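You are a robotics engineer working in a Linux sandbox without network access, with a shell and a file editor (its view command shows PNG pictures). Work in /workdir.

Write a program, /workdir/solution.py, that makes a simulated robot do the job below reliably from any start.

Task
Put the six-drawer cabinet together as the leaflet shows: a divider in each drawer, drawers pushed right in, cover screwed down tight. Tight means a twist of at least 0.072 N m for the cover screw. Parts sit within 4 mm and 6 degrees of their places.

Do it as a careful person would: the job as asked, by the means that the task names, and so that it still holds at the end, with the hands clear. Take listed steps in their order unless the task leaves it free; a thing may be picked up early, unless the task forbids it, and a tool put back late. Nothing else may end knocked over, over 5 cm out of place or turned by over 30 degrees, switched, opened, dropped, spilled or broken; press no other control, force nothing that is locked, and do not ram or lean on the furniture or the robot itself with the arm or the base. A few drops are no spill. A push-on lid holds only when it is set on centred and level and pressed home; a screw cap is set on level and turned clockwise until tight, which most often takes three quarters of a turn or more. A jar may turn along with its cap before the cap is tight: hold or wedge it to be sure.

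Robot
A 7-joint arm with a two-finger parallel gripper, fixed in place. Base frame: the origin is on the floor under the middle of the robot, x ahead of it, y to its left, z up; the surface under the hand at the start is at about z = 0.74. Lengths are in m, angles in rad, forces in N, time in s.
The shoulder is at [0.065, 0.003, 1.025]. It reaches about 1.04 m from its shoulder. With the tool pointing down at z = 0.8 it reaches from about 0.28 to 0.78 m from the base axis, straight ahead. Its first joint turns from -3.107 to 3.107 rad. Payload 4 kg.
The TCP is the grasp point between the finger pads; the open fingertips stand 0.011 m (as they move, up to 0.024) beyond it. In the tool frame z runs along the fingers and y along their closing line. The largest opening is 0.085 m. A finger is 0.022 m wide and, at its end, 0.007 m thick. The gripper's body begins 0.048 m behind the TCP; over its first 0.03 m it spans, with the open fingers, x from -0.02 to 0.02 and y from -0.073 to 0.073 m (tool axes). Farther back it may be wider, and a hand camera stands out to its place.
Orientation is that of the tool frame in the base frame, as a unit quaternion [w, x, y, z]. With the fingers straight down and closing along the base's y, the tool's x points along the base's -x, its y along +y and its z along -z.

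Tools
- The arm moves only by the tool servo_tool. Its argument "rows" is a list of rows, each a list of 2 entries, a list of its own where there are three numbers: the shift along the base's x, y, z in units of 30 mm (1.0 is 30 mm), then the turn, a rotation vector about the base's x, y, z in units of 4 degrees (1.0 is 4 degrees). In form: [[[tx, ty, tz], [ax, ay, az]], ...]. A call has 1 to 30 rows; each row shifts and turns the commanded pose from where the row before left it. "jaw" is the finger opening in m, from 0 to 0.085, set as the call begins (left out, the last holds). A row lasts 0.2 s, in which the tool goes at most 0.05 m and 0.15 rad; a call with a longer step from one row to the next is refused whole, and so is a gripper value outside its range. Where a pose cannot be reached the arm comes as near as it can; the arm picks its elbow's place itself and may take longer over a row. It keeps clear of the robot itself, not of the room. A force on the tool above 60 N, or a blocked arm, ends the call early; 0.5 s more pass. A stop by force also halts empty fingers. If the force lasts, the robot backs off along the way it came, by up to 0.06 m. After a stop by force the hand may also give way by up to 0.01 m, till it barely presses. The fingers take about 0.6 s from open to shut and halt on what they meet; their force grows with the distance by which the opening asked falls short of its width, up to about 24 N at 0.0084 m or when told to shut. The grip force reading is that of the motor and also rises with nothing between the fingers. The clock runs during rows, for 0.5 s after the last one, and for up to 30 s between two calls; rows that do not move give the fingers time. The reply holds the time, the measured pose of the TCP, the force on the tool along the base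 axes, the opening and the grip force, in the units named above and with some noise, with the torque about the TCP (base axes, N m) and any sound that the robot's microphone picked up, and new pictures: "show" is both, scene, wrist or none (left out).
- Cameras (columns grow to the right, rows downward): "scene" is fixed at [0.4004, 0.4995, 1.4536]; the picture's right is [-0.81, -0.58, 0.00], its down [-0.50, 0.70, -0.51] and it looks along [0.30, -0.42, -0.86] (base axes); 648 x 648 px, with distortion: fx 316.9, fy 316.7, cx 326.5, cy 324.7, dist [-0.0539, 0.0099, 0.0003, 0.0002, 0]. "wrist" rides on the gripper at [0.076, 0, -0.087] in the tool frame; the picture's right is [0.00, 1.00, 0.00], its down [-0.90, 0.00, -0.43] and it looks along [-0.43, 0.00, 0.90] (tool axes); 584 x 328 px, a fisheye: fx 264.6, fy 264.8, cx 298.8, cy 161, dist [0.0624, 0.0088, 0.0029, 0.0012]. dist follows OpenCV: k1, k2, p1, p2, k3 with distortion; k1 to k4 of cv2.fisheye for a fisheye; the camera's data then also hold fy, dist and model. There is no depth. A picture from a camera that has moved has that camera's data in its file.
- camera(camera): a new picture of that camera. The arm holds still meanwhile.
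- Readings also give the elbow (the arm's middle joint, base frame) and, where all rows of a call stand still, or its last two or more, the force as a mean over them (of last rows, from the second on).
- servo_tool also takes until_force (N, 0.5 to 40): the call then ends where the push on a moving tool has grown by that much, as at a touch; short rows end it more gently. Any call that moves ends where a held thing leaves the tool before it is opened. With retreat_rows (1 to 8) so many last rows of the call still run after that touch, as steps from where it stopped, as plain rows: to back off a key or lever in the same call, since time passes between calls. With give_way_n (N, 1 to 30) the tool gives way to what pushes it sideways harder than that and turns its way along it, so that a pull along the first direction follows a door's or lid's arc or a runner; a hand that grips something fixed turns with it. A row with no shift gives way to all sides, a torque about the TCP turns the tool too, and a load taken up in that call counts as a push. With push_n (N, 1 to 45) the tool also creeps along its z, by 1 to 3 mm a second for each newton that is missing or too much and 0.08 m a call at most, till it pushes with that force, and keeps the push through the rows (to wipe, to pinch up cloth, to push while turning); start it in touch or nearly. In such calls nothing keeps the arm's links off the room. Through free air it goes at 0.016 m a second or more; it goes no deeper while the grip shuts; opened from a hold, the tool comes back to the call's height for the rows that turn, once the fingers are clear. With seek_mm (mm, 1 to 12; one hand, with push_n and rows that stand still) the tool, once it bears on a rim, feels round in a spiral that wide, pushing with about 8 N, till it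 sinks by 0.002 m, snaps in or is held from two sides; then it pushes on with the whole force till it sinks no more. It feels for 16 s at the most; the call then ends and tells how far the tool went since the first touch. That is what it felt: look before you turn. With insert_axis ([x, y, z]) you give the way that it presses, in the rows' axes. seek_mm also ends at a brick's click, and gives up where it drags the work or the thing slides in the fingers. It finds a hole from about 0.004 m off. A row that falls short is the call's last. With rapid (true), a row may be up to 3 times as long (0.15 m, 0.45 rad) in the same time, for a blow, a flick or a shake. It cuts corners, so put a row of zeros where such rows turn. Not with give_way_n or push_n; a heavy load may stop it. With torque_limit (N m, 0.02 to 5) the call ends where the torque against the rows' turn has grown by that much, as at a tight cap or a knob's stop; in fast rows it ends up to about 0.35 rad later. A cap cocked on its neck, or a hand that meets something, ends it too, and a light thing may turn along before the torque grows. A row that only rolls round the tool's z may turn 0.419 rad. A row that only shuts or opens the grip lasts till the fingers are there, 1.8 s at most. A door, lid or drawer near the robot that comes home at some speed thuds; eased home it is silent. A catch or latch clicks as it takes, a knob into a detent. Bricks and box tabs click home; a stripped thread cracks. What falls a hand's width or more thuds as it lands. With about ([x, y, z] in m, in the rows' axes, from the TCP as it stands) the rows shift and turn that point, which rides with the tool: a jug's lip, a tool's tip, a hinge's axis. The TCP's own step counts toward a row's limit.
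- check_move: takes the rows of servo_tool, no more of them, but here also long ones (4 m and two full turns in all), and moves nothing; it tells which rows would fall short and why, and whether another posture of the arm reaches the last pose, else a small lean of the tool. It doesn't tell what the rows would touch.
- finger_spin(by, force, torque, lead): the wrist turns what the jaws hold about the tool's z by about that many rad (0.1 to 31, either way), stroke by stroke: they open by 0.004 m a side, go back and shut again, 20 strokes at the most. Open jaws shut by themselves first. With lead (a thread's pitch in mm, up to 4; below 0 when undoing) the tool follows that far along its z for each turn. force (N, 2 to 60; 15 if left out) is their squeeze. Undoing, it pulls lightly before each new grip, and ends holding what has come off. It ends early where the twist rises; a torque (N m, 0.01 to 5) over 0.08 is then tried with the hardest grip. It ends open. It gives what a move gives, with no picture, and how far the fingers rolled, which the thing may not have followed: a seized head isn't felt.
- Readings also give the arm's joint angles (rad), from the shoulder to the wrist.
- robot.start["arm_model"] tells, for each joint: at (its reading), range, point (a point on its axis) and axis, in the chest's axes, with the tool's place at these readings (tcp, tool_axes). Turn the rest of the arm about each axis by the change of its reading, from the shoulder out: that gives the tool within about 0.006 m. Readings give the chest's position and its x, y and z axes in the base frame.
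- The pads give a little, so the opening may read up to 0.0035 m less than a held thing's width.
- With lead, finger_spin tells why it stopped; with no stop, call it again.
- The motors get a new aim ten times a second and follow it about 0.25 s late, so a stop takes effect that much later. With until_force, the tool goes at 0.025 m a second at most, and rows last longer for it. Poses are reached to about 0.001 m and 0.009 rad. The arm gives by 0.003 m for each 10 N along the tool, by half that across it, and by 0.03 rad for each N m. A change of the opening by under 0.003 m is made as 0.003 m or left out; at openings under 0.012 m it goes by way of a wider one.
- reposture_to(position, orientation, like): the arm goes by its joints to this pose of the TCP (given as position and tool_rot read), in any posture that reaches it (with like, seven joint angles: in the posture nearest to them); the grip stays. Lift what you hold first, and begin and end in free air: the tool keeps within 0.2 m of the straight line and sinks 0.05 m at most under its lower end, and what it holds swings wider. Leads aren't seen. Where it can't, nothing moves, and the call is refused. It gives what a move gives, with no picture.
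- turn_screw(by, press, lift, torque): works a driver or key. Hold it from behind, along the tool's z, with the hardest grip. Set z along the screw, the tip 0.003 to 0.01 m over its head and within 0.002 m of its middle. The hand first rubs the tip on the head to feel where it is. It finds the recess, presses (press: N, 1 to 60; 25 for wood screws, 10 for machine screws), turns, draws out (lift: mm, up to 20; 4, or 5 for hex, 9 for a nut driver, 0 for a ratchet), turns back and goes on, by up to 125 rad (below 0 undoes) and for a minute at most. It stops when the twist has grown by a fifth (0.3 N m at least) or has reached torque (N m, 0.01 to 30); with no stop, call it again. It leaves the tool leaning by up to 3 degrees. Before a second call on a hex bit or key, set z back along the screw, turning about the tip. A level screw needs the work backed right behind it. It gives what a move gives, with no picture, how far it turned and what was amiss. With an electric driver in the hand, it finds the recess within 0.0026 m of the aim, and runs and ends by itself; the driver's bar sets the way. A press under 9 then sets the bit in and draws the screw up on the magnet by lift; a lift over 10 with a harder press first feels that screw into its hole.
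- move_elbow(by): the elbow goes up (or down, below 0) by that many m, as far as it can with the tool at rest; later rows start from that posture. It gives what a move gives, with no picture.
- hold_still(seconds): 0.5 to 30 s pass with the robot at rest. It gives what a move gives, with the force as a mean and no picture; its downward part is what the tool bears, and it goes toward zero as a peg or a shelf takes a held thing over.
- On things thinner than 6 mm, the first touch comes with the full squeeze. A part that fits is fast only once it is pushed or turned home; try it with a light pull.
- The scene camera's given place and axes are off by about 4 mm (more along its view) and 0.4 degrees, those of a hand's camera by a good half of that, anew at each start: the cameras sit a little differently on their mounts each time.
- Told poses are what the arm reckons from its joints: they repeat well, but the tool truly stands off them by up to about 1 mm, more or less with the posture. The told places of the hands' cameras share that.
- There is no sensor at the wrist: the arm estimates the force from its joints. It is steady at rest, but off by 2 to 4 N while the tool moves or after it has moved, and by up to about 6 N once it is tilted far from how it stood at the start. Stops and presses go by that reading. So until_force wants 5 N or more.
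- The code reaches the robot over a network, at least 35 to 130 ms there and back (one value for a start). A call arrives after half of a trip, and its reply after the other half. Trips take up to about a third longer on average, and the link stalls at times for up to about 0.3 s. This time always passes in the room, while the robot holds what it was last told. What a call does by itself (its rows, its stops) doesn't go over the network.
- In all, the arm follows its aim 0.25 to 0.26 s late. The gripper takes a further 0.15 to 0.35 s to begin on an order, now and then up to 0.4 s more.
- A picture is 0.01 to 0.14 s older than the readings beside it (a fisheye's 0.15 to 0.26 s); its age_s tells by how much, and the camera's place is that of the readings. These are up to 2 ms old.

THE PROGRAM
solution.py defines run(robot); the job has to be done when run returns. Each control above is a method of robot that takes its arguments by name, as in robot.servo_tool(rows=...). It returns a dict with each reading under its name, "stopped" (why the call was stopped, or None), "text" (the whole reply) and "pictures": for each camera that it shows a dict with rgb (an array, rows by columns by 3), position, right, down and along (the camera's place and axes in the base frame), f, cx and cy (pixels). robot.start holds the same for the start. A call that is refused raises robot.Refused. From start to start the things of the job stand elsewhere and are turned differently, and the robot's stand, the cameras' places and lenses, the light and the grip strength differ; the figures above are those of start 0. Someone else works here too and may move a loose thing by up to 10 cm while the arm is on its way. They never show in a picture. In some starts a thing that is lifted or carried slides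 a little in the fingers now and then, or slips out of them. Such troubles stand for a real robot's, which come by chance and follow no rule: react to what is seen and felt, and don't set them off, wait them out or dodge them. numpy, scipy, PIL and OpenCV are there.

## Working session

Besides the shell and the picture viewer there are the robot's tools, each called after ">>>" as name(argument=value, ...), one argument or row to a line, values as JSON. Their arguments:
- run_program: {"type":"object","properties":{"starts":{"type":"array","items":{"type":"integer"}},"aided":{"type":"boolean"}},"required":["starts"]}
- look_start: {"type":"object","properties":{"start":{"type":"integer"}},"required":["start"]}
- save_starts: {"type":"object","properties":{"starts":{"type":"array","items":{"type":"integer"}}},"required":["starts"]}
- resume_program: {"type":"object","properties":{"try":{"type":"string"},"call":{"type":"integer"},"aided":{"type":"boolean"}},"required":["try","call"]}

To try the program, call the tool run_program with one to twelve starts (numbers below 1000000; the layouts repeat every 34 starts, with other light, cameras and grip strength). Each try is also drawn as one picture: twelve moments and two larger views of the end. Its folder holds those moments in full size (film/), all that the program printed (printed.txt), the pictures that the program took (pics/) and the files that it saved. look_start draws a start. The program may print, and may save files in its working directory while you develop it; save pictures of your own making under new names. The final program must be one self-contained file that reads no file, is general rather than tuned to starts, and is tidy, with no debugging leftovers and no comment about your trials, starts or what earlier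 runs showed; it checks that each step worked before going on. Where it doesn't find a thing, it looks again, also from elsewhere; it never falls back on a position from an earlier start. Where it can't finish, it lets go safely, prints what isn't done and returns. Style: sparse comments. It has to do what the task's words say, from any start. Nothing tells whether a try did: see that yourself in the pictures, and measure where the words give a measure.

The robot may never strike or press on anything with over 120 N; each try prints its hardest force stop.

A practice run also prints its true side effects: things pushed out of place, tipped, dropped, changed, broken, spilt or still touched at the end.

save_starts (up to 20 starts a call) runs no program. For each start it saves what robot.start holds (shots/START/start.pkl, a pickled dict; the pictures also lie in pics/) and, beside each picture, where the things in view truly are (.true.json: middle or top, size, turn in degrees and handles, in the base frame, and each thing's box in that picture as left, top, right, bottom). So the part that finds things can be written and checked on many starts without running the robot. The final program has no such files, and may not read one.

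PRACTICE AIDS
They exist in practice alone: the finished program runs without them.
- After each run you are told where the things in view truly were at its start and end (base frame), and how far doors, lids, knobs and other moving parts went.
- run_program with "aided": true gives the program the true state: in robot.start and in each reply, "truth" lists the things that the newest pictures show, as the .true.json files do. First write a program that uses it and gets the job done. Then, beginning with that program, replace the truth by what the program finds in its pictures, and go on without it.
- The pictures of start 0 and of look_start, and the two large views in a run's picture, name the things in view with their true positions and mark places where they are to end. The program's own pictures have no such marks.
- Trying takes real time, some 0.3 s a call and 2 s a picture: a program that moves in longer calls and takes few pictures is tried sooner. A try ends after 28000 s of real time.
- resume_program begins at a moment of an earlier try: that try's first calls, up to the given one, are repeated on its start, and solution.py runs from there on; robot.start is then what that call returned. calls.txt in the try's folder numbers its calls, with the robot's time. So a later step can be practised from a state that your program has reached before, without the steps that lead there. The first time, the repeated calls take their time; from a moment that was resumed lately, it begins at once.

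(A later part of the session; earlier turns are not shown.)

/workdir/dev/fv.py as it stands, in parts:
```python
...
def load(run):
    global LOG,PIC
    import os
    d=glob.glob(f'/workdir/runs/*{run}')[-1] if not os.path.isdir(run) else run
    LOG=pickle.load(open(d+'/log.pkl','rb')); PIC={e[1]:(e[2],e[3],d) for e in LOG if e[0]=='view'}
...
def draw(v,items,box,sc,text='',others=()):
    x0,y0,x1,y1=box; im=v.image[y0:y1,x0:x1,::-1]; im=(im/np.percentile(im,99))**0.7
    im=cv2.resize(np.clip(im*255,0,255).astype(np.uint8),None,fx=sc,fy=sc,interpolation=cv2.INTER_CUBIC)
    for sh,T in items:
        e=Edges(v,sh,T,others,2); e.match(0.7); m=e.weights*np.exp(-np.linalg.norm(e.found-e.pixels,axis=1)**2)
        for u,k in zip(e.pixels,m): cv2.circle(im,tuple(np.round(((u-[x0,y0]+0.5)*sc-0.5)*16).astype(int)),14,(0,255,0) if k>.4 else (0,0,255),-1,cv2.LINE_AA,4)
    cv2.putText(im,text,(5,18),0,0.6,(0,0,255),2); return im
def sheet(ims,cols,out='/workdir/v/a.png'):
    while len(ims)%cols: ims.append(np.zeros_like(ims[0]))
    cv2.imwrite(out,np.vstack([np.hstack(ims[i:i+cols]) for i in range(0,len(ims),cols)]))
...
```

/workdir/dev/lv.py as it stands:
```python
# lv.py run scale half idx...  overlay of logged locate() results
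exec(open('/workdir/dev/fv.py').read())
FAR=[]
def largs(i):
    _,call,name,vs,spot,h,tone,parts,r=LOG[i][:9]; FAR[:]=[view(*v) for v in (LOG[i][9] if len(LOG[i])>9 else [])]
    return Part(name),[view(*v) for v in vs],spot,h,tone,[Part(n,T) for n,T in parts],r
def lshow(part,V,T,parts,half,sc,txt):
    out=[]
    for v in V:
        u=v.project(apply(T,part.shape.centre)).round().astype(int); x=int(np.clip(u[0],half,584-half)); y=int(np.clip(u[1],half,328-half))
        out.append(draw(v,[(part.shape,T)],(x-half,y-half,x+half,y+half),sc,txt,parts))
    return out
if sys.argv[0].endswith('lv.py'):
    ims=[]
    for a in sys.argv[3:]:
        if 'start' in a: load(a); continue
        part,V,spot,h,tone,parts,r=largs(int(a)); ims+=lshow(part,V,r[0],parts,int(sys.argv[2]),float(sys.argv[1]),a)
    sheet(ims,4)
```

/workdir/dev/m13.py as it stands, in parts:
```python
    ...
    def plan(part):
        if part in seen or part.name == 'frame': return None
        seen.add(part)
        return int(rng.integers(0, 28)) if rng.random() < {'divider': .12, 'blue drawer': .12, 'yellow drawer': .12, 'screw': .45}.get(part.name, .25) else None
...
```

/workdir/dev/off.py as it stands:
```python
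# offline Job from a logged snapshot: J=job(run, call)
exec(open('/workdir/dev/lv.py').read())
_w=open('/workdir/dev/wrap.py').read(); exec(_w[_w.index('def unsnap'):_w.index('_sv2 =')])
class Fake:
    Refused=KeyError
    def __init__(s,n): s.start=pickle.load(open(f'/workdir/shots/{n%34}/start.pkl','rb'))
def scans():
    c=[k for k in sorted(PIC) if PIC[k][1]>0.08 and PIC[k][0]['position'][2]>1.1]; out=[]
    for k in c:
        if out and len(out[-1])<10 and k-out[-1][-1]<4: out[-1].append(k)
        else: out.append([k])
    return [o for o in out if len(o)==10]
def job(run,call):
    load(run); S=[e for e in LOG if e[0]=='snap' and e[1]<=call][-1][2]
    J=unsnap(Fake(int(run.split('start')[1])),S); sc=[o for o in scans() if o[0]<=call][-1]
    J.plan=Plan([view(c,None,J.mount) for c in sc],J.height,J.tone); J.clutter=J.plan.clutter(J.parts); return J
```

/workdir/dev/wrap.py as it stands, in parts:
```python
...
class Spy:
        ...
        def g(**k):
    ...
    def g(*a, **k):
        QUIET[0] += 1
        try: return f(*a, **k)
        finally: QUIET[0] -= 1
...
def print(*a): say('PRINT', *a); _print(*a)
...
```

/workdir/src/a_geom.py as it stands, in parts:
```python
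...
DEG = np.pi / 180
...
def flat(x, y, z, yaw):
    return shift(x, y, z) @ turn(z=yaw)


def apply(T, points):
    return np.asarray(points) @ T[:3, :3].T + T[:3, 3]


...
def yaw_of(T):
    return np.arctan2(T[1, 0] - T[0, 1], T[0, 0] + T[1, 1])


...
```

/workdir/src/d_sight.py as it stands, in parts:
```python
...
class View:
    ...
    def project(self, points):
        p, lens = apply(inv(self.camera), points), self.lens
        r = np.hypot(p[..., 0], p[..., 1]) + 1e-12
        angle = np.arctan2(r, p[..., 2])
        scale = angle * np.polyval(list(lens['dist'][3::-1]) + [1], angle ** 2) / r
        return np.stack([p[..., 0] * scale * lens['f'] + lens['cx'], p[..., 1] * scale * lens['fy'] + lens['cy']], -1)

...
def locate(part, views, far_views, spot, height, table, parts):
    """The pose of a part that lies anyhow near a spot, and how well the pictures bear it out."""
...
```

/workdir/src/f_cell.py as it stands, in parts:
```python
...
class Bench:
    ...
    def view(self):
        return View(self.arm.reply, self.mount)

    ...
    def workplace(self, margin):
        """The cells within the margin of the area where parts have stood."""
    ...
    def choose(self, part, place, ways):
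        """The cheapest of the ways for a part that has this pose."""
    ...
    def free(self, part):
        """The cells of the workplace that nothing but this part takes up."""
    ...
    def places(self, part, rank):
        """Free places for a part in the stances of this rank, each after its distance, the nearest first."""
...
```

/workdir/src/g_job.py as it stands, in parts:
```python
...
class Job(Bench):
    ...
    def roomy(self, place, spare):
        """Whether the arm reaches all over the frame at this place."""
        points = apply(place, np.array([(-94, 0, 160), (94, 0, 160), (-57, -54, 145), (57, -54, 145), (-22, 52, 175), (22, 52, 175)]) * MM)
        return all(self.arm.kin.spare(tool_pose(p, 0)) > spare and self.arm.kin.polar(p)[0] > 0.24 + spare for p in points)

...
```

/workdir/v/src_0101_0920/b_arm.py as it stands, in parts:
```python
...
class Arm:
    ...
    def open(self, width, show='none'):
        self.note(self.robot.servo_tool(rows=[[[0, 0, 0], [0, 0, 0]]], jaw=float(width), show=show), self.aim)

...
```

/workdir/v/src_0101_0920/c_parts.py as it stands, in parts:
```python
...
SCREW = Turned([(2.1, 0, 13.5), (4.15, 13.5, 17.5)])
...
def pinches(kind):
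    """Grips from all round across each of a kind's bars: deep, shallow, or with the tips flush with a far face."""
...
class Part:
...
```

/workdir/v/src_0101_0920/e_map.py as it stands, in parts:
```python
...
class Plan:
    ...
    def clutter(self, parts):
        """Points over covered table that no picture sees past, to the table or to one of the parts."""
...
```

```bash
cd /workdir && dev/r.sh '037*' | cut -c1-420
```

```text
== 037_start19
[bac] [blu] <62 transfer blue drawer 0 w3 c0.15 (3, 255, 1)> [blu] [blu] <100 transfer blue drawer 0 w3 c0.12 (6, 210, 0)> [blu] [blu] 
 117 ! servo_tool z155 stopped in row 4: the held thing left the tool; the comma 
 117 !! insert the blue drawer has slipped out 
 133 LOCATE 407 blue drawer at [541.9, 496.6, 754.8] up [0.0, 0.0, 1.0] merit 0.71 [blu] [div] [div] T174:56 [div] [she] [yel] [yel] <255 transfer yellow drawer 0 w3 c0.12 (6, 150, 1)> [yel] [yel] [div] [div] [div] [cov] ly0.84 <375 transfer screw 0 w17 c0.64 (2, 165, 1)> [scr] ly0.8 
 386 ! servo_tool z178 INJECTED at z 178 
 386 !! set_down the screw has slipped out ly0.63 ly0.78 <417 transfer screw 0 w8 c0.24 (0, 195, 0)> [scr] ly0.68 ly0.66 <440 transfer screw 0 w17 c0.54 (1, 195, 0)> [scr] ly0.67 ly0.71 <459 transfer screw 0 w8 c0.30 (0, 225, 1)> [scr] ly0.69 ly0.72 
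 477 !! screw_in the screw cannot be taken ly0.77 <507 transfer screw 0 w8 c0.26 (0, 210, 1)> [scr] ly0.75 ly0.74 [scr] ly0.83 taps0 
 540 !! feel_in the screw has shifted in the fingers <540 lay_down> ly0.71 ly0.8 [scr] ly0.8 taps1 h7.8 s14.6 h4.5 s14.6 h3.2 s6.99 h3.5 s6.99 ly0.79 <658 transfer screw 0 w17 c0.59 (2, 150, 1)> [scr] ly0.82 ly0.8 <670 transfer screw 0 w17 c0.54 (1, 195, 0)> [scr] ly0.86 ly0.91 <684 transfer screw 0 w8 c0.24 (0, 195, 0)> [scr] ly0.87 ly0.86 
 696 !! screw_in the screw cannot be taken ly0.86 [scr] ly0.85 taps1 h8.6 s14.9 h6.4 s14.9 h4.4 s14.9 h3.9 s12.2 h4.5 s12.2 h2.0 s6.99 h1.4 s6.99 
  844  2702 RESULT None screwing the cover down 
  845  2706 cpu 224 MB 409
== 037_start20
[bac] [blu] [blu] [blu] 
 73 ! servo_tool z73 stopped in row 5: the held thing left the tool; the comman 
 73 !! take the blue drawer has slipped out 
 90 LOCATE 283 blue drawer at [493.6, 433.2, 757.0] up [0.0, 0.01, 1.0] merit 0.67 [blu] [div] [div] [div] [she] [yel] [yel] <213 transfer yellow drawer 0 w52 c0.09 (0, 255, 1)> [yel] [yel] [div] [div] [div] [cov] [scr] 
 333 ! servo_tool z186 INJECTED at z 186 taps0 
 333 !! feel_in the screw has slipped out ly0.84 <362 transfer screw 0 w8 c0.24 (0, 195, 1)> [scr] ly0.82 ly0.81 [scr] ly0.81 taps1 h8.1 s14.4 h6.2 s14.6 h4.5 s14.6 h2.8 s6.99 h3.2 s6.99 ly0.72 ly0.64 ly0.63 ly0.6 ly0.61 ly0.69 
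 494 !! find_screw no screw is to be seen ly0.61 ly0.7 ly0.8 [scr] ly0.77 
 533 !! take the screw has come to lie awkwardly ly0.54 ly0.64 ly0.52 ly0.67 ly0.68 ly0.79 [scr] ly0.77 
 571 !! take the screw has come to lie awkwardly ly0.57 ly0.8 [scr] ly0.78 
 595 !! take the screw has come to lie awkwardly ly0.61 ly0.78 [scr] ly0.75 
 618 !! take the screw has come to lie awkwardly ly0.66 ly0.68 ly0.79 ly0.7 ly0.72 ly0.69 
 656 !! find_screw no screw is to be seen ly0.64 ly0.7 ly0.73 ly0.68 ly0.7 ly0.71 
 703 !! find_screw no screw is to be seen ly0.44 ly0.51 ly0.66 ly0.71 ly0.68 <749 transfer screw 0 w17 c0.75 (4, 150, 1)> [scr] ly0.69 
 751 !! take the screw has come to lie awkwardly ly0.71 ly0.65 ly0.68 ly0.69 ly0.71 ly0.72 
 789 !! find_screw no screw is to be seen ly0.7 <818 transfer screw 0 w17 c0.75 (4, 150, 0)> [scr] ly0.75 
 821 !! take the screw is not where it was ly0.68 ly0.72 ly0.68 ly0.73 ly0.66 ly0.67 
 867 !! find_screw no screw is to be seen 
  867  2991 RESULT no screw is to be seen screwing the cover down 
  868  2995 cpu 210 MB 404
== 037_start21
[bac] [blu] <72 transfer blue drawer 0 w3 c0.09 (5, 195, 0)> [blu] [blu] 
 87 !! take the blue drawer is not taken 
 106 LOCATE 312 blue drawer at [579.4, 513.4, 755.7] up [0.0, 0.01, 1.0] merit 0.76 [blu] <140 transfer blue drawer 0 w52 c0.10 (0, 285, 0)> [blu] [blu] [div] [div] 
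 198 !! insert the divider has slid in the fingers <198 put_back> [div] 
 216 ! servo_tool z78 stopped in row 5: the held thing left the tool; the comman 
 216 !! take the divider has slipped out 
 232 LOCATE 689 divider at [372.3, 302.6, 829.0] up [-0.97, -0.06, 0.24] merit 0.24 
 237 LOCATE 704 divider at [464.0, 221.5, 758.7] up [-0.0, -0.08, 1.0] merit 0.66 [div] [div] [she] [yel] [yel] <328 transfer yellow drawer 0 w3 c0.17 (6, 225, 1)> [yel] [yel] [div] [div] [div] [cov] [scr] 
 436 ! servo_tool z159 INJECTED at z 159 taps0 
 436 !! feel_in the screw has slipped out ly0.7 ly0.83 <469 drag screw> 
 469 !! fetch the screw cannot be taken ly0.59 ly0.85 <502 drag screw> 
 502 !! fetch the screw cannot be taken ly0.64 ly0.77 <534 drag screw> 
 534 !! fetch the screw cannot be taken ly0.61 ly0.83 <566 drag screw> 
 566 !! fetch the screw cannot be taken ly0.84 <595 drag screw> 
 595 !! fetch the screw cannot be taken ly0.54 ly0.81 <628 drag screw> 
 628 !! fetch the screw cannot be taken ly0.85 <657 transfer screw 0 w17 c0.70 (3, 195, 0)> [scr] ly0.86 ly0.78 <670 transfer screw 0 w17 c0.59 (1, 210, 0)> [scr] ly0.92 ly0.89 <683 transfer screw 0 w8 c0.26 (0, 210, 0)> [scr] ly0.86 ly0.89 
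 696 !! screw_in the screw cannot be taken ly0.87 [scr] ly0.83 taps1 h8.1 s14.4 h6.2 s14.4 h4.0 s14.4 h1.0 s6.99 h1.4 s6.99 ly0.62 ly0.7 ly0.64 ly0.68 ly0.58 ly0.69 
 839 !! find_screw no screw is to be seen ly0.64 ly0.69 ly0.67 ly0.74 ly0.71 ly0.6 
 887 !! find_screw no screw is to be seen ly0.57 ly0.65 ly0.69 ly0.67 ly0.7 ly0.59 
 937 !! find_screw no screw is to be seen ly0.64 ly0.65 ly0.71 ly0.78 ly0.69 <980 transfer screw 0 w17 c0.54 (2, 165, 1)> [scr] ly0.69 ly0.66 <993 transfer screw 0 w8 c0.24 (0, 180, 1)> [scr] ly0.64 ly0.5 [scr] ly0.54 taps19 
 1201 !! feel_in the screw does not go in <1201 lay_down> T1203:112 ly0.67 ly0.63 ly0.59 ly0.63 ly0.65 ly0.72 
 1252 !! find_screw no screw is to be seen ly0.67 ly0.59 ly0.71 ly0.65 ly0.66 ly0.7 
 1303 !! find_screw no screw is to be seen ly0.68 ly0.71 ly0.69 ly0.71 ly0.72 ly0.6 
 1353 !! find_screw no screw is to be seen ly0.54 ly0.69 ly0.6 ly0.58 ly0.71 ly0.7 
 1403 !! find_screw no screw is to be seen ly0.54 ly0.72 ly0.68 ly0.65 ly0.64 ly0.69 
 1453 !! find_screw no screw is to be seen ly0.5 ly0.75 ly0.71 ly0.69 ly0.7 ly0.69 
 1502 !! find_screw no screw is to be seen ly0.69 ly0.73 ly0.67 ly0.72 ly0.67 ly0.66 
 1552 !! find_screw no screw is to be seen 
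 1552  4708 RESULT no screw is to be seen screwing the cover down 
 1553  4714 cpu 345 MB 416
== 037_start22
<15 drag frame> T18:39 
 20 !! fetch the frame cannot be taken 
 37 LOCATE 104 frame at [739.3, -73.7, 786.0] up [-0.0, 0.0, 1.0] merit 0.62 <37 drag frame> T40:39 
 43 !! drag the arm was stopped: it fell short 
 60 LOCATE 166 frame at [716.7, -66.5, 786.4] up [-0.0, 0.0, 1.0] merit 0.64 <60 drag frame> T63:39 
 65 !! fetch the frame cannot be taken 
 81 LOCATE 224 frame at [716.9, -66.2, 786.6] up [-0.01, 0.0, 1.0] merit 0.61 <81 drag frame> T84:39 
 86 !! fetch the frame cannot be taken 
 102 LOCATE 282 frame at [716.9, -66.2, 786.3] up [-0.01, 0.0, 1.0] merit 0.59 <102 drag frame> T105:39 
 108 !! drag the arm was stopped: it fell short 
 125 LOCATE 344 frame at [732.7, -54.0, 787.1] up [-0.0, 0.0, 1.0] merit 0.62 <125 drag frame> 
 131 !! drag the arm was stopped: it fell short 
 148 LOCATE 406 frame at [731.8, -54.3, 785.9] up [0.0, 0.01, 1.0] merit 0.61  <148 drag frame> T151:39 
 154 !! drag the arm was stopped: it fell short 
 170 LOCATE 466 frame at [693.7, -49.2, 786.5] up [-0.01, 0.0, 1.0] merit 0.62 <170 drag frame> T173:39 
 175 !! fetch the frame cannot be taken 
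 192 LOCATE 526 frame at [707.5, -37.8, 786.1] up [-0.0, 0.01, 1.0] merit 0.58 <192 drag frame> T195:39 
 198 !! drag the arm was stopped: it fell short 
 215 LOCATE 588 frame at [660.5, -40.0, 786.8] up [-0.0, 0.0, 1.0] merit 0.62 <215 drag frame> T218:39 
 221 !! drag the arm was stopped: it fell short 
 239 LOCATE 652 frame at [689.0, -26.5, 786.4] up [0.0, 0.01, 1.0] merit 0.58 <239 drag frame> T242:39 
 245 !! drag the arm was stopped: it fell short 
  245   981 RESULT the arm was stopped: it fell short fitting a back panel into the frame 
  246   986 cpu 217 MB 425
== 037_start23
[bac] [blu] [blu] [blu] [div] [div] [div] [she] [yel] [yel] [yel] [div] [div] T251:95 [div] <273 push_in yellow drawer> [cov] ly0.69 ly0.81 <325 transfer screw 0 w8 c0.24 (0, 180, 0)> [scr] ly0.78 
 338 ! servo_tool z176 INJECTED at z 176 
 338 !! set_down the screw has slipped out ly0.8 <367 transfer screw 0 w8 c0.24 (0, 180, 1)> [scr] ly0.84 ly0.81 [scr] ly0.84 taps3 h8.0 s14.9 h6.2 s14.9 h4.1 s14.9 h3.3 s6.99 h3.1 s6.99 ly0.61 <488 transfer screw 0 w17 c0.67 (3, 180, 0)> [scr] ly0.45 ly0.73 [scr] ly0.85 taps1 h7.9 s14.9 h6.1 s14.9 h4.0 s14.9 h3.3 s6.99 h3.4 s6.99 
  580  1900 RESULT None screwing the cover down 
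  581  1904 cpu 96 MB 291
== 037_start24
[bac] [blu] [blu] <81 transfer blue drawer 0 w3 c0.12 (6, 150, 0)> [blu] [blu] [div] [div] [div] [she] [yel] T183:126 <207 transfer yellow drawer 0 w3 c0.07 (5, 180, 0)> [yel] [yel] <251 transfer yellow drawer 0 w3 c0.12 (5, 210, 0)> [yel] [yel] [div] [div] [div] [cov] 
 331 ! servo_tool z163 stopped in row 3: the held thing left the tool; the comma 
 331 !! insert the cover has slipped out 
 347 LOCATE 1127 cover at [387.5, -135.2, 760.6] up [0.0, -0.01, 1.0] merit 0.88 [cov] ly0.84 [scr] ly0.83 
 396 ! servo_tool z181 INJECTED at z 181 taps0 
 396 !! feel_in the screw has slipped out ly0.85 [scr] ly0.81 taps19 h7.8 s14.9 h5.6 s14.9 h3.9 s14.9 h3.2 s6.99 h3.1 s6.99 ly0.78 <606 transfer screw 0 w17 c0.75 (3, 150, 1)> [scr] ly0.89 
 614 ! servo_tool z26 stopped in row 1: the held thing left the tool; the comman 
 615 !! take the screw is not taken ly0.75 <645 transfer screw 0 w17 c0.75 (4, 210, 0)> [scr] ly0.79 ly0.82 [scr] ly0.74 taps1 h8.1 s14.9 h6.2 s14.9 h4.4 s14.9 h3.5 s6.99 h3.4 s6.12! 
  746  2277 RESULT None screwing the cover down 
  747  2280 cpu 138 MB 435
```

```bash
cd /workdir && cat > /tmp/b.py <<'E'
__name__='x'
exec(open('/tmp/a.py').read())
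J=job('037_start22',21); p=J.frame; p.pose=flat(0.74,-0.074,J.height,8*DEG); p.fallen=False
print([q.name for q in J.parts], J.roomy(p.pose,0.012))
J.clutter=J.plan.clutter(J.parts)
starts=[J.choose(p,p.pose,[(g.cost,g,None)]) for g in pinches(p.kind)]; print(sorted([(round(c,2),g.sort) for c,g,_ in starts if g])[:8])
pl=J.places(p,0); print(len(pl)); ok=[(i,round(f,2),q[:2,3].round(3).tolist(),round(yaw_of(q)/DEG)) for i,(f,q) in enumerate(pl) if J.roomy(q,0.025)]; print(len(ok),ok[:8])
ok=[(i,round(f,2),q[:2,3].round(3).tolist(),round(yaw_of(q)/DEG)) for i,(f,q) in enumerate(pl) if J.roomy(q,0.012)]; print(len(ok),ok[:8])
im=np.uint8(J.free(p))*120+np.uint8(J.workplace(0.02))*60+np.uint8(J.plan.top)*60
im=cv2.cvtColor(cv2.resize(im[::-1,::-1],None,fx=1.5,fy=1.5),cv2.COLOR_GRAY2BGR)
f=[cv2.resize(cv2.imread(sorted(glob.glob(f'runs/037_start{s}/film/*.png'))[k]),(432,432)) for s,k in ((22,1),(20,-1))]
cv2.imwrite('v/a.png',np.hstack([im]+f))
E
time python /tmp/b.py
```

```text
['frame', 'cover', 'blue drawer', 'blue drawer', 'blue drawer', 'yellow drawer', 'yellow drawer', 'yellow drawer', 'rack', 'stand', 'shelf', 'back panel', 'divider', 'divider', 'divider', 'divider', 'divider', 'divider'] False
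[(np.float64(0.26), (0, 240, 0)), (np.float64(0.28), (0, 225, 0)), (np.float64(0.28), (0, 240, 1)), (np.float64(0.33), (0, 225, 1)), (np.float64(0.35), (0, 210, 0)), (np.float64(0.37), (0, 255, 0)), (np.float64(0.37), (0, 255, 1)), (np.float64(0.41), (0, 210, 1))]
170
0 []
14 [(59, np.float64(0.13), [0.696, -0.03], 83), (79, np.float64(0.14), [0.696, -0.038], -82), (80, np.float64(0.14), [0.696, -0.038], 98), (97, np.float64(0.14), [0.696, -0.03], -82), (98, np.float64(0.14), [0.696, -0.03], 98), (99, np.float64(0.14), [0.688, -0.038], -82), (100, np.float64(0.14), [0.688, -0.038], 98), (117, np.float64(0.15), [0.688, -0.03], -82)]
real	0m6.503s
user	0m7.847s
sys	0m0.189s
```

View /workdir/v/a.png

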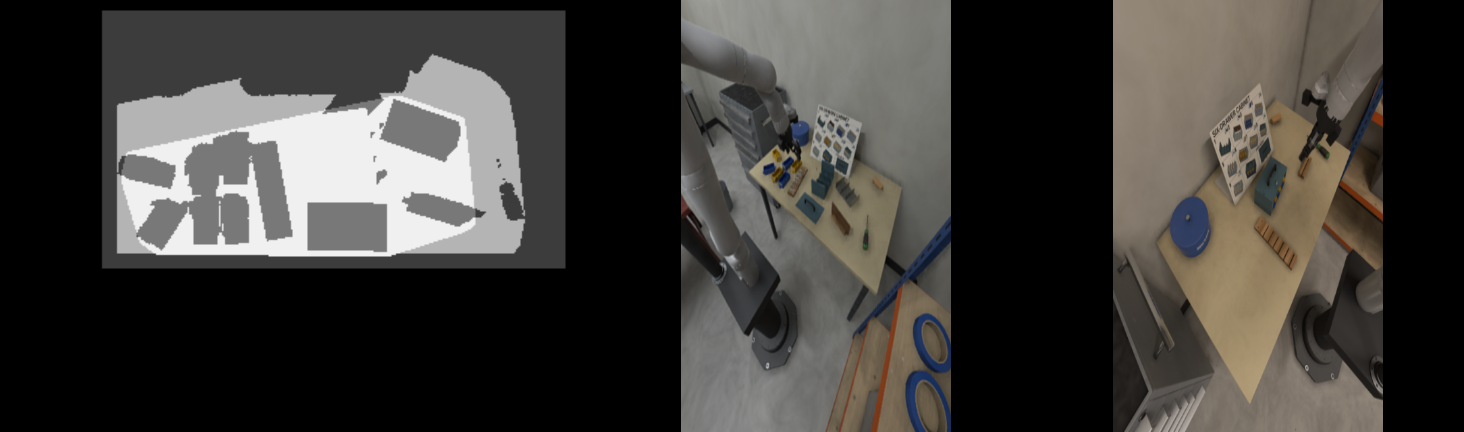

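```bash
cd /workdir && awk '$1>=515 && $1<=535 || $1>=745 && $1<=752 || $1>=814 && $1<=822' runs/037_start20/log.txt | cut -c1-200; echo; awk '$1>=462 && $1<=470 || $1>=652 && $1<=660 || $1>=975 && $1<=1030' runs/037_start21/log.txt | cut -c1-200 | head -70; python - <<'E'
exec(open('/workdir/dev/off.py').read())
ims=[]
for run,cs in (('037_start20',(529,530,533,751,821)),('037_start21',(468,469,657,659,979,980,982,992,1004,1008))):
    load(run)
    for c in cs:
        c=max(k for k in PIC if k<=c); ims.append(draw(view(c),[],(92,0,492,328),1,run[-2:]+' c%d'%c))
sheet(ims,4)
E
```

```text
 521  1582 found frame 0.63(672,-31,-83) rack 0.82(498,134,-90) stand 0.85(562,-306,94)
 521  1582 specks table [(6.2, 0.644, -0.53), (3.2, 0.636, -0.142), (3.0, 0.584, -0.242), (2.9, 0.592, -0.374), (2.4, 0.652, 0.114), (2.3, 0.552, -0.386)]
 521  1582 specks teal [(4.9, 0.632, -0.022)]
 521  1582 specks wood [(4.4, 0.48, 0.162), (4.1, 0.412, 0.162), (3.9, 0.448, 0.15), (3.9, 0.444, 0.162), (3.7, 0.548, 0.15), (3.5, 0.48, 0.15)]
 521  1582 specks wood [(2.8, 0.556, -0.238), (2.5, 0.56, -0.302), (2.2, 0.572, -0.234), (2.1, 0.556, -0.266), (2.0, 0.564, -0.346)]
 524  1601    lying [0.634, -0.1341] 100 0.61
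 524  1601    fit 1622 SCREW (0.1 -0.4 -0.0 | 0.0 0.0 0.0) 0.27/24
 528  1621    lying [0.6451, -0.527] 165 0.7
 528  1621    fit 1633 SCREW (0.4 0.9 -0.0 | -0.0 -0.0 2.0) 0.43/96
 531  1637    lying [0.6325, -0.025] 130 0.8
 531  1637    fit 1642 SCREW (0.6 0.3 -0.0 | -0.0 0.0 0.4) 0.41/92
 531  1637 take screw w8 c0.72 None
 533  1648    lying [0.6335, -0.0265] -50 0.77
 533  1648    fit 1648 SCREW (-0.5 -0.9 0.0 | -0.0 -0.0 -0.9) 0.43/53
 533  1648    fit 1649 SCREW (-1.3 0.8 -0.0 | -0.0 0.0 1.6) 0.67/52
 533  1648    fit 1650 SCREW (-1.3 0.8 -0.0 | -0.0 0.0 1.6) 0.67/52
 533  1648   MISHAP in take the screw has come to lie awkwardly
 533  1648 recover 
 534  1650 screw_in cover 
 534  1650 screw_in cover 
 534  1650 find_screw
 745  2491    lying [0.585, 0.1101] -90 0.71
 745  2491    fit 2288 SCREW (0.2 -0.4 -0.0 | 0.0 0.0 -0.9) 0.44/24
 749  2512    lying [0.6194, -0.518] -20 0.68
 749  2512    fit 2299 SCREW (-0.5 -1.3 -0.0 | 0.0 0.0 -3.1) 0.53/100
 749  2512 fetch screw 
 749  2512 transfer screw 0 w17 c0.75 (4, 150, 1) 
 749  2512 take screw w17 c0.75 (4, 150, 1)
 751  2533    lying [0.61, -0.5165] 165 0.69
 751  2533    fit 2305 SCREW (-0.6 -1.9 0.0 | -0.0 0.0 0.5) 0.58/47
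 751  2533    fit 2306 SCREW (-0.4 -0.5 0.0 | -0.0 -0.0 -0.6) 0.61/47
 751  2533    fit 2307 SCREW (-0.4 -0.5 0.0 | -0.0 -0.0 -0.6) 0.61/47
 751  2533   MISHAP in take the screw has come to lie awkwardly
 751  2533 recover 
 752  2535 screw_in cover 
 752  2535 screw_in cover 
 752  2535 find_screw
 815  2766 found frame 0.64(672,-31,-82) rack 0.84(498,134,-90) stand 0.81(562,-306,93)
 815  2766 specks table [(6.6, 0.648, -0.53), (4.3, 0.676, -0.138), (4.1, 0.704, -0.134), (3.6, 0.652, 0.114), (3.2, 0.336, -0.45), (2.9, 0.64, -0.142)]
 815  2766 specks teal [(4.9, 0.632, -0.022)]
 815  2766 specks wood [(4.5, 0.512, 0.162), (4.2, 0.48, 0.15), (4.0, 0.448, 0.158), (4.0, 0.516, 0.146), (3.9, 0.448, 0.146), (3.8, 0.412, 0.158)]
 815  2766 specks wood [(2.5, 0.556, -0.238), (2.4, 0.56, -0.31), (2.2, 0.56, -0.294), (2.1, 0.556, -0.266), (2.1, 0.564, -0.342)]
 818  2786    lying [0.6184, -0.518] -25 0.7
 818  2786    fit 2507 SCREW (-0.1 -0.4 0.0 | 0.0 -0.0 -0.2) 0.46/101
 818  2786 fetch screw 
 818  2786 transfer screw 0 w17 c0.75 (4, 150, 0) 
 818  2786 take screw w17 c0.75 (4, 150, 0)
 819  2805    lying [0.6234, -0.52] -15 0.75
 819  2805    fit 2511 SCREW (0.8 -0.4 0.0 | -0.0 -0.0 0.1) 0.42/50
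 819  2805    fit 2512 SCREW (-0.2 0.2 -0.0 | -0.0 -0.0 -0.4) 0.49/48
 819  2805    fit 2513 SCREW (-0.2 0.2 -0.0 | -0.0 -0.0 -0.4) 0.49/48
 821  2808    fit 2519 SCREW (1.4 1.4 -0.1 | -0.0 -0.0 -0.0) 0.31/52
 821  2808   MISHAP in take the screw is not where it was
 821  2808 recover 

 462  1107 found frame 0.79(685,55,-115) rack 0.88(514,221,-92) stand 0.84(601,-185,87)
 462  1107 specks table [(6.9, 0.736, -0.426), (4.5, 0.82, 0.098), (4.5, 0.664, 0.21), (4.4, 0.632, -0.13), (3.2, 0.664, 0.194), (3.2, 0.732, 0.154)]
 462  1107 specks teal []
 462  1107 specks wood [(4.2, 0.464, 0.238), (4.0, 0.496, 0.238), (3.8, 0.528, 0.25), (3.7, 0.428, 0.202), (3.5, 0.428, 0.254), (3.4, 0.644, 0.186)]
 462  1107 specks wood [(3.0, 0.604, -0.114), (2.4, 0.6, -0.162), (2.1, 0.596, -0.222), (1.9, 0.596, -0.202), (1.9, 0.616, -0.114), (1.9, 0.624, -0.158)]
 465  1127    lying [0.7289, -0.423] -25 0.7
 465  1127    fit 1457 SCREW (0.1 0.1 -0.0 | -0.0 -0.0 -1.9) 0.40/105
 469  1143    lying [0.82, 0.0964] 110 0.83
 469  1143    fit 1468 SCREW (-0.8 -0.3 -0.0 | 0.0 -0.0 -0.3) 0.76/94
 469  1143 fetch screw 
 469  1143 drag screw
 469  1143   MISHAP in fetch the screw cannot be taken
 469  1143 recover 
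 654  1774 found frame 0.80(686,55,-115) rack 0.88(514,221,-92) stand 0.83(601,-185,87)
 654  1774 specks table [(6.7, 0.732, -0.426), (5.0, 0.664, 0.206), (4.5, 0.632, -0.13), (3.8, 0.82, 0.098), (3.3, 0.732, 0.154), (3.0, 0.664, 0.194)]
 654  1774 specks teal []
 654  1774 specks wood [(4.2, 0.464, 0.234), (4.0, 0.528, 0.25), (3.8, 0.5, 0.25), (3.8, 0.428, 0.202), (3.7, 0.428, 0.254), (3.6, 0.496, 0.238)]
 654  1774 specks wood [(2.9, 0.604, -0.114), (2.3, 0.6, -0.174), (2.1, 0.624, -0.166), (2.0, 0.596, -0.218), (1.9, 0.596, -0.202)]
 657  1793    lying [0.82, 0.0959] 110 0.85
 657  1793    fit 2042 SCREW (-1.0 -0.1 0.0 | -0.0 -0.0 -1.7) 0.78/94
 657  1793 fetch screw 
 657  1793 transfer screw 0 w17 c0.70 (3, 195, 0) 
 657  1793 take screw w17 c0.70 (3, 195, 0)
 659  1805    lying [0.82, 0.0964] 110 0.86
 659  1805    fit 2048 SCREW (-0.3 0.6 0.0 | -0.0 -0.0 0.4) 0.74/37
 659  1805    fit 2049 SCREW (-0.3 0.2 0.0 | 0.0 -0.0 0.4) 0.74/37
 659  1805    fit 2050 SCREW (-0.3 0.2 0.0 | 0.0 -0.0 0.4) 0.74/37
 976  3065    lying [0.6105, 0.1926] -95 0.78
 976  3065    fit 2965 SCREW (0.4 -0.0 -0.0 | -0.0 0.0 -0.5) 0.51/19
 980  3083    lying [0.6844, -0.4105] -15 0.69
 980  3083    fit 2976 SCREW (0.1 -0.6 0.0 | 0.0 -0.0 0.7) 0.50/103
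 980  3083 fetch screw 
 980  3083 transfer screw 0 w17 c0.54 (2, 165, 1) 
 980  3083 take screw w17 c0.54 (2, 165, 1)
 982  3101    lying [0.6859, -0.41] -20 0.69
 982  3101    fit 2982 SCREW (0.2 0.1 0.0 | -0.0 0.0 0.0) 0.62/50
 982  3101    fit 2983 SCREW (-0.9 0.1 0.0 | 0.0 0.0 -0.1) 0.63/51
 982  3101    fit 2984 SCREW (-0.9 0.1 0.0 | 0.0 0.0 -0.1) 0.63/51
 984  3105    fit 2990 SCREW (0.5 -0.3 -0.0 | -0.0 0.0 0.4) 0.62/55
 985  3106    settle 0.16 -> 0.16 in 0
 988  3110 set_down 
 991  3120 release 
 993  3123    lying [0.6459, -0.3581] 35 0.66
 993  3123    fit 3012 SCREW (-0.2 -1.0 0.0 | -0.0 0.0 -0.2) 0.36/51
 993  3123    fit 3013 SCREW (-0.3 1.2 -0.0 | -0.0 -0.0 1.8) 0.56/54
 993  3123    fit 3014 SCREW (-0.3 1.2 -0.0 | -0.0 -0.0 1.8) 0.56/54
 993  3123 fetch screw 
 993  3123 transfer screw 0 w8 c0.24 (0, 180, 1) 
 993  3123 take screw w8 c0.24 (0, 180, 1)
 994  3128    lying [0.6426, -0.361] 35 0.64
 994  3128    fit 3018 SCREW (0.5 -0.1 -0.0 | -0.0 0.0 0.4) 0.59/54
 994  3128    fit 3019 SCREW (-0.8 0.3 0.0 | -0.0 -0.0 0.5) 0.55/54
 994  3128    fit 3020 SCREW (0.5 -0.1 -0.0 | -0.0 0.0 0.4) 0.59/54
 996  3132    fit 3026 SCREW (0.8 -1.4 0.0 | -0.0 -0.0 0.5) 0.54/53
 997  3132    settle 0.42 -> 0.42 in 0
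1000  3136 set_down 
1003  3144 release 
1005  3147    lying [0.6625, -0.3161] 75 0.5
1005  3147    fit 3048 SCREW (0.7 -0.8 0.0 | 0.0 -0.0 1.5) 0.67/54
1005  3147    fit 3049 SCREW (0.8 -0.3 0.0 | 0.0 -0.0 1.3) 0.57/54
1005  3147    fit 3050 SCREW (0.7 -0.8 0.0 | 0.0 -0.0 1.5) 0.67/54
1005  3147 take screw w8 c0.72 None
1007  3157    lying [0.6662, -0.3393] -95 0.54
1007  3157    fit 3056 SCREW (0.3 -0.8 0.0 | 0.0 0.0 -1.3) 0.53/53
1007  3157    fit 3057 SCREW (1.3 -0.1 0.0 | -0.0 -0.0 -0.9) 0.41/53
1007  3157    fit 3058 SCREW (0.3 -0.8 0.0 | 0.0 0.0 -1.3) 0.53/53
1009  3161    fit 3064 SCREW (0.1 -0.7 0.0 | -0.0 -0.0 0.8) 0.50/55
1010  3162    settle 0.18 -> 0.18 in 0
1012  3164    fit 3072 SCREW (0.1 0.1 -0.0 | 0.0 0.5 -0.0) 0.60/35
1013  3166 feel_in cover 
```

View /workdir/v/a.png

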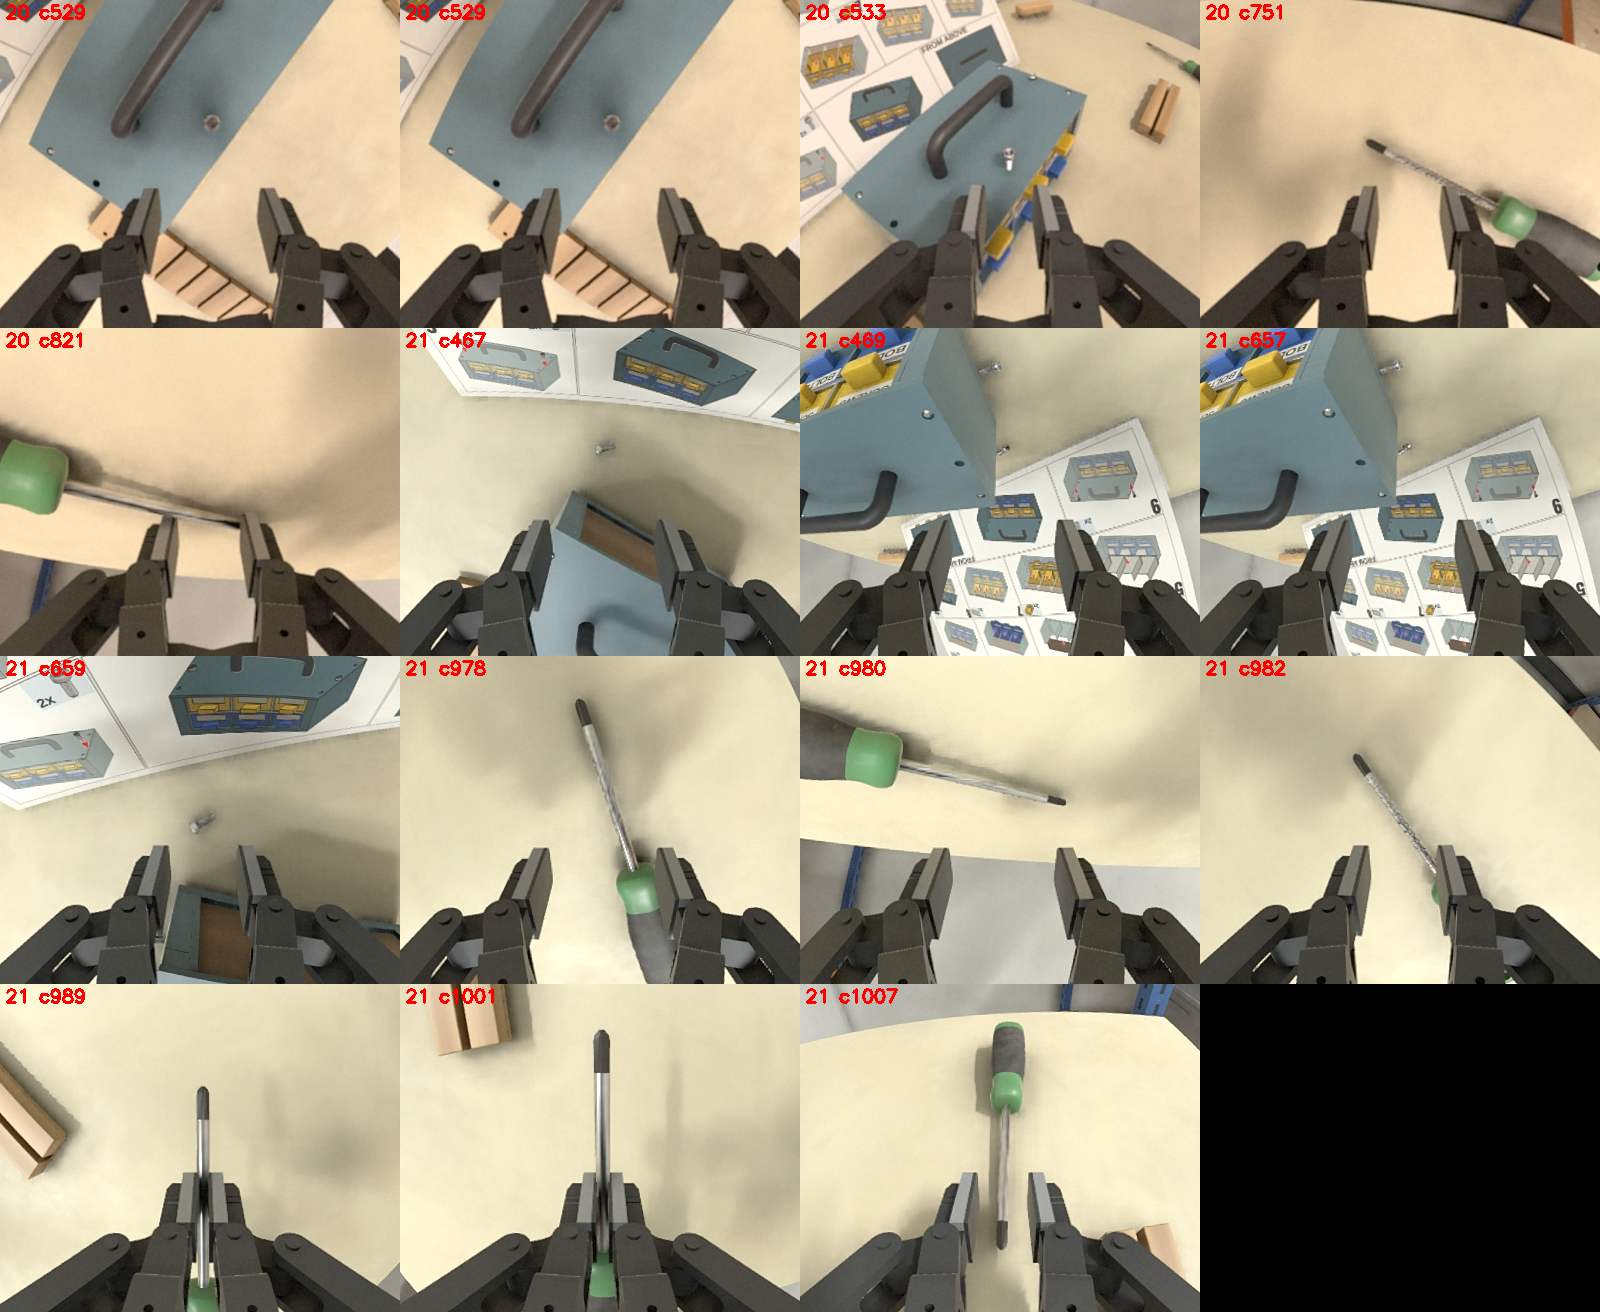

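```bash
cd /workdir && ls dev; cat dev/lv.py; cat > /tmp/b.py <<'E'
exec(open('/workdir/dev/off.py').read())
ims=[]
for run,c,xy,z in (('037_start20',531,(0.6325,-0.025),0.093),('037_start20',569,(0.6325,-0.025),0.093),('037_start21',469,(0.82,0.096),0),('036_start16',824,(0.7445,0.1865),0),('036_start18',647,(0.6945,0.0306),0),('037_start21',980,(0.684,-0.41),0),('037_start20',749,(0.6194,-0.518),0)):
    J=job(run,c); cs=[k for k in sorted(PIC) if k<=c][-2:]; vs=[view(k,None,J.mount) for k in cs]
    t=time.time(); T,m=locate(Part('screw'),vs,[],np.r_[xy,J.height+z],J.height,J.tone,[p for p in J.parts if p.name!='screw'])
    print(run,c,apply(T,SCREW.centre)*1e3,T[:3,2],round(m,2),round(time.time()-t))
    for v in vs:
        u=np.clip(np.rint(v.project(np.r_[xy,J.height+z])).astype(int),40,[543,287]); ims.append(draw(v,[(SCREW,T)],(u[0]-40,u[1]-40,u[0]+40,u[1]+40),3,str(c)))
sheet(ims,6)
E
python /tmp/b.py
```

```text
base.py
base2.py
c1.py
c2.py
c3.py
c4.py
c5.py
c6.py
calls.py
cam.py
e1.py
e2.py
e3.py
ed.py
ends.py
endv.py
fix0.pkl
fix1.pkl
fix2.pkl
fv.py
grid.py
kin.py
lib.py
lv.py
ly.py
m1.py
m10.py
m11.py
m12.py
m13.py
m2.py
m3.py
m4.py
m5.py
m6.py
m7.py
m8.py
m9.py
meas.py
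mont.py
off.py
q1.py
q10.py
q11.py
q12.py
q13.py
q14.py
q15.py
q16.py
q17.py
q18.py
q19.py
q2.py
q20.py
q21.py
q3.py
q4.py
q5.py
q6.py
q7.py
q8.py
q9.py
r.sh
s.sh
st13.py
tab.py
tab2.py
up.py
vw.py
wrap.py
# lv.py run scale half idx...  overlay of logged locate() results
exec(open('/workdir/dev/fv.py').read())
FAR=[]
def largs(i):
    _,call,name,vs,spot,h,tone,parts,r=LOG[i][:9]; FAR[:]=[view(*v) for v in (LOG[i][9] if len(LOG[i])>9 else [])]
    return Part(name),[view(*v) for v in vs],spot,h,tone,[Part(n,T) for n,T in parts],r
def lshow(part,V,T,parts,half,sc,txt):
    out=[]
    for v in V:
        u=v.project(apply(T,part.shape.centre)).round().astype(int); x=int(np.clip(u[0],half,584-half)); y=int(np.clip(u[1],half,328-half))
        out.append(draw(v,[(part.shape,T)],(x-half,y-half,x+half,y+half),sc,txt,parts))
    return out
if sys.argv[0].endswith('lv.py'):
    ims=[]
    for a in sys.argv[3:]:
        if 'start' in a: load(a); continue
        part,V,spot,h,tone,parts,r=largs(int(a)); ims+=lshow(part,V,r[0],parts,int(sys.argv[2]),float(sys.argv[1]),a)
    sheet(ims,4)
037_start20 531 [608.066 -11.98  804.819] [ 0.243 -0.969  0.051] 0.44 4
037_start20 569 [607.672 -11.668 804.814] [ 0.107 -0.919  0.38 ] 0.44 4
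037_start21 469 [819.001  97.009 742.916] [-0.345  0.909  0.234] 0.59 3
036_start16 824 [765.598 190.715 770.453] [ 0.005  0.999 -0.052] 0.39 3
036_start18 647 [695.555  28.955 743.864] [ 0.202 -0.167  0.965] 0.15 2
037_start21 980 [ 699.461 -414.432  750.583] [ 0.921 -0.375 -0.104] 0.54 3
037_start20 749 [ 626.519 -521.814  749.557] [-0.961  0.178  0.214] 0.31 3
```

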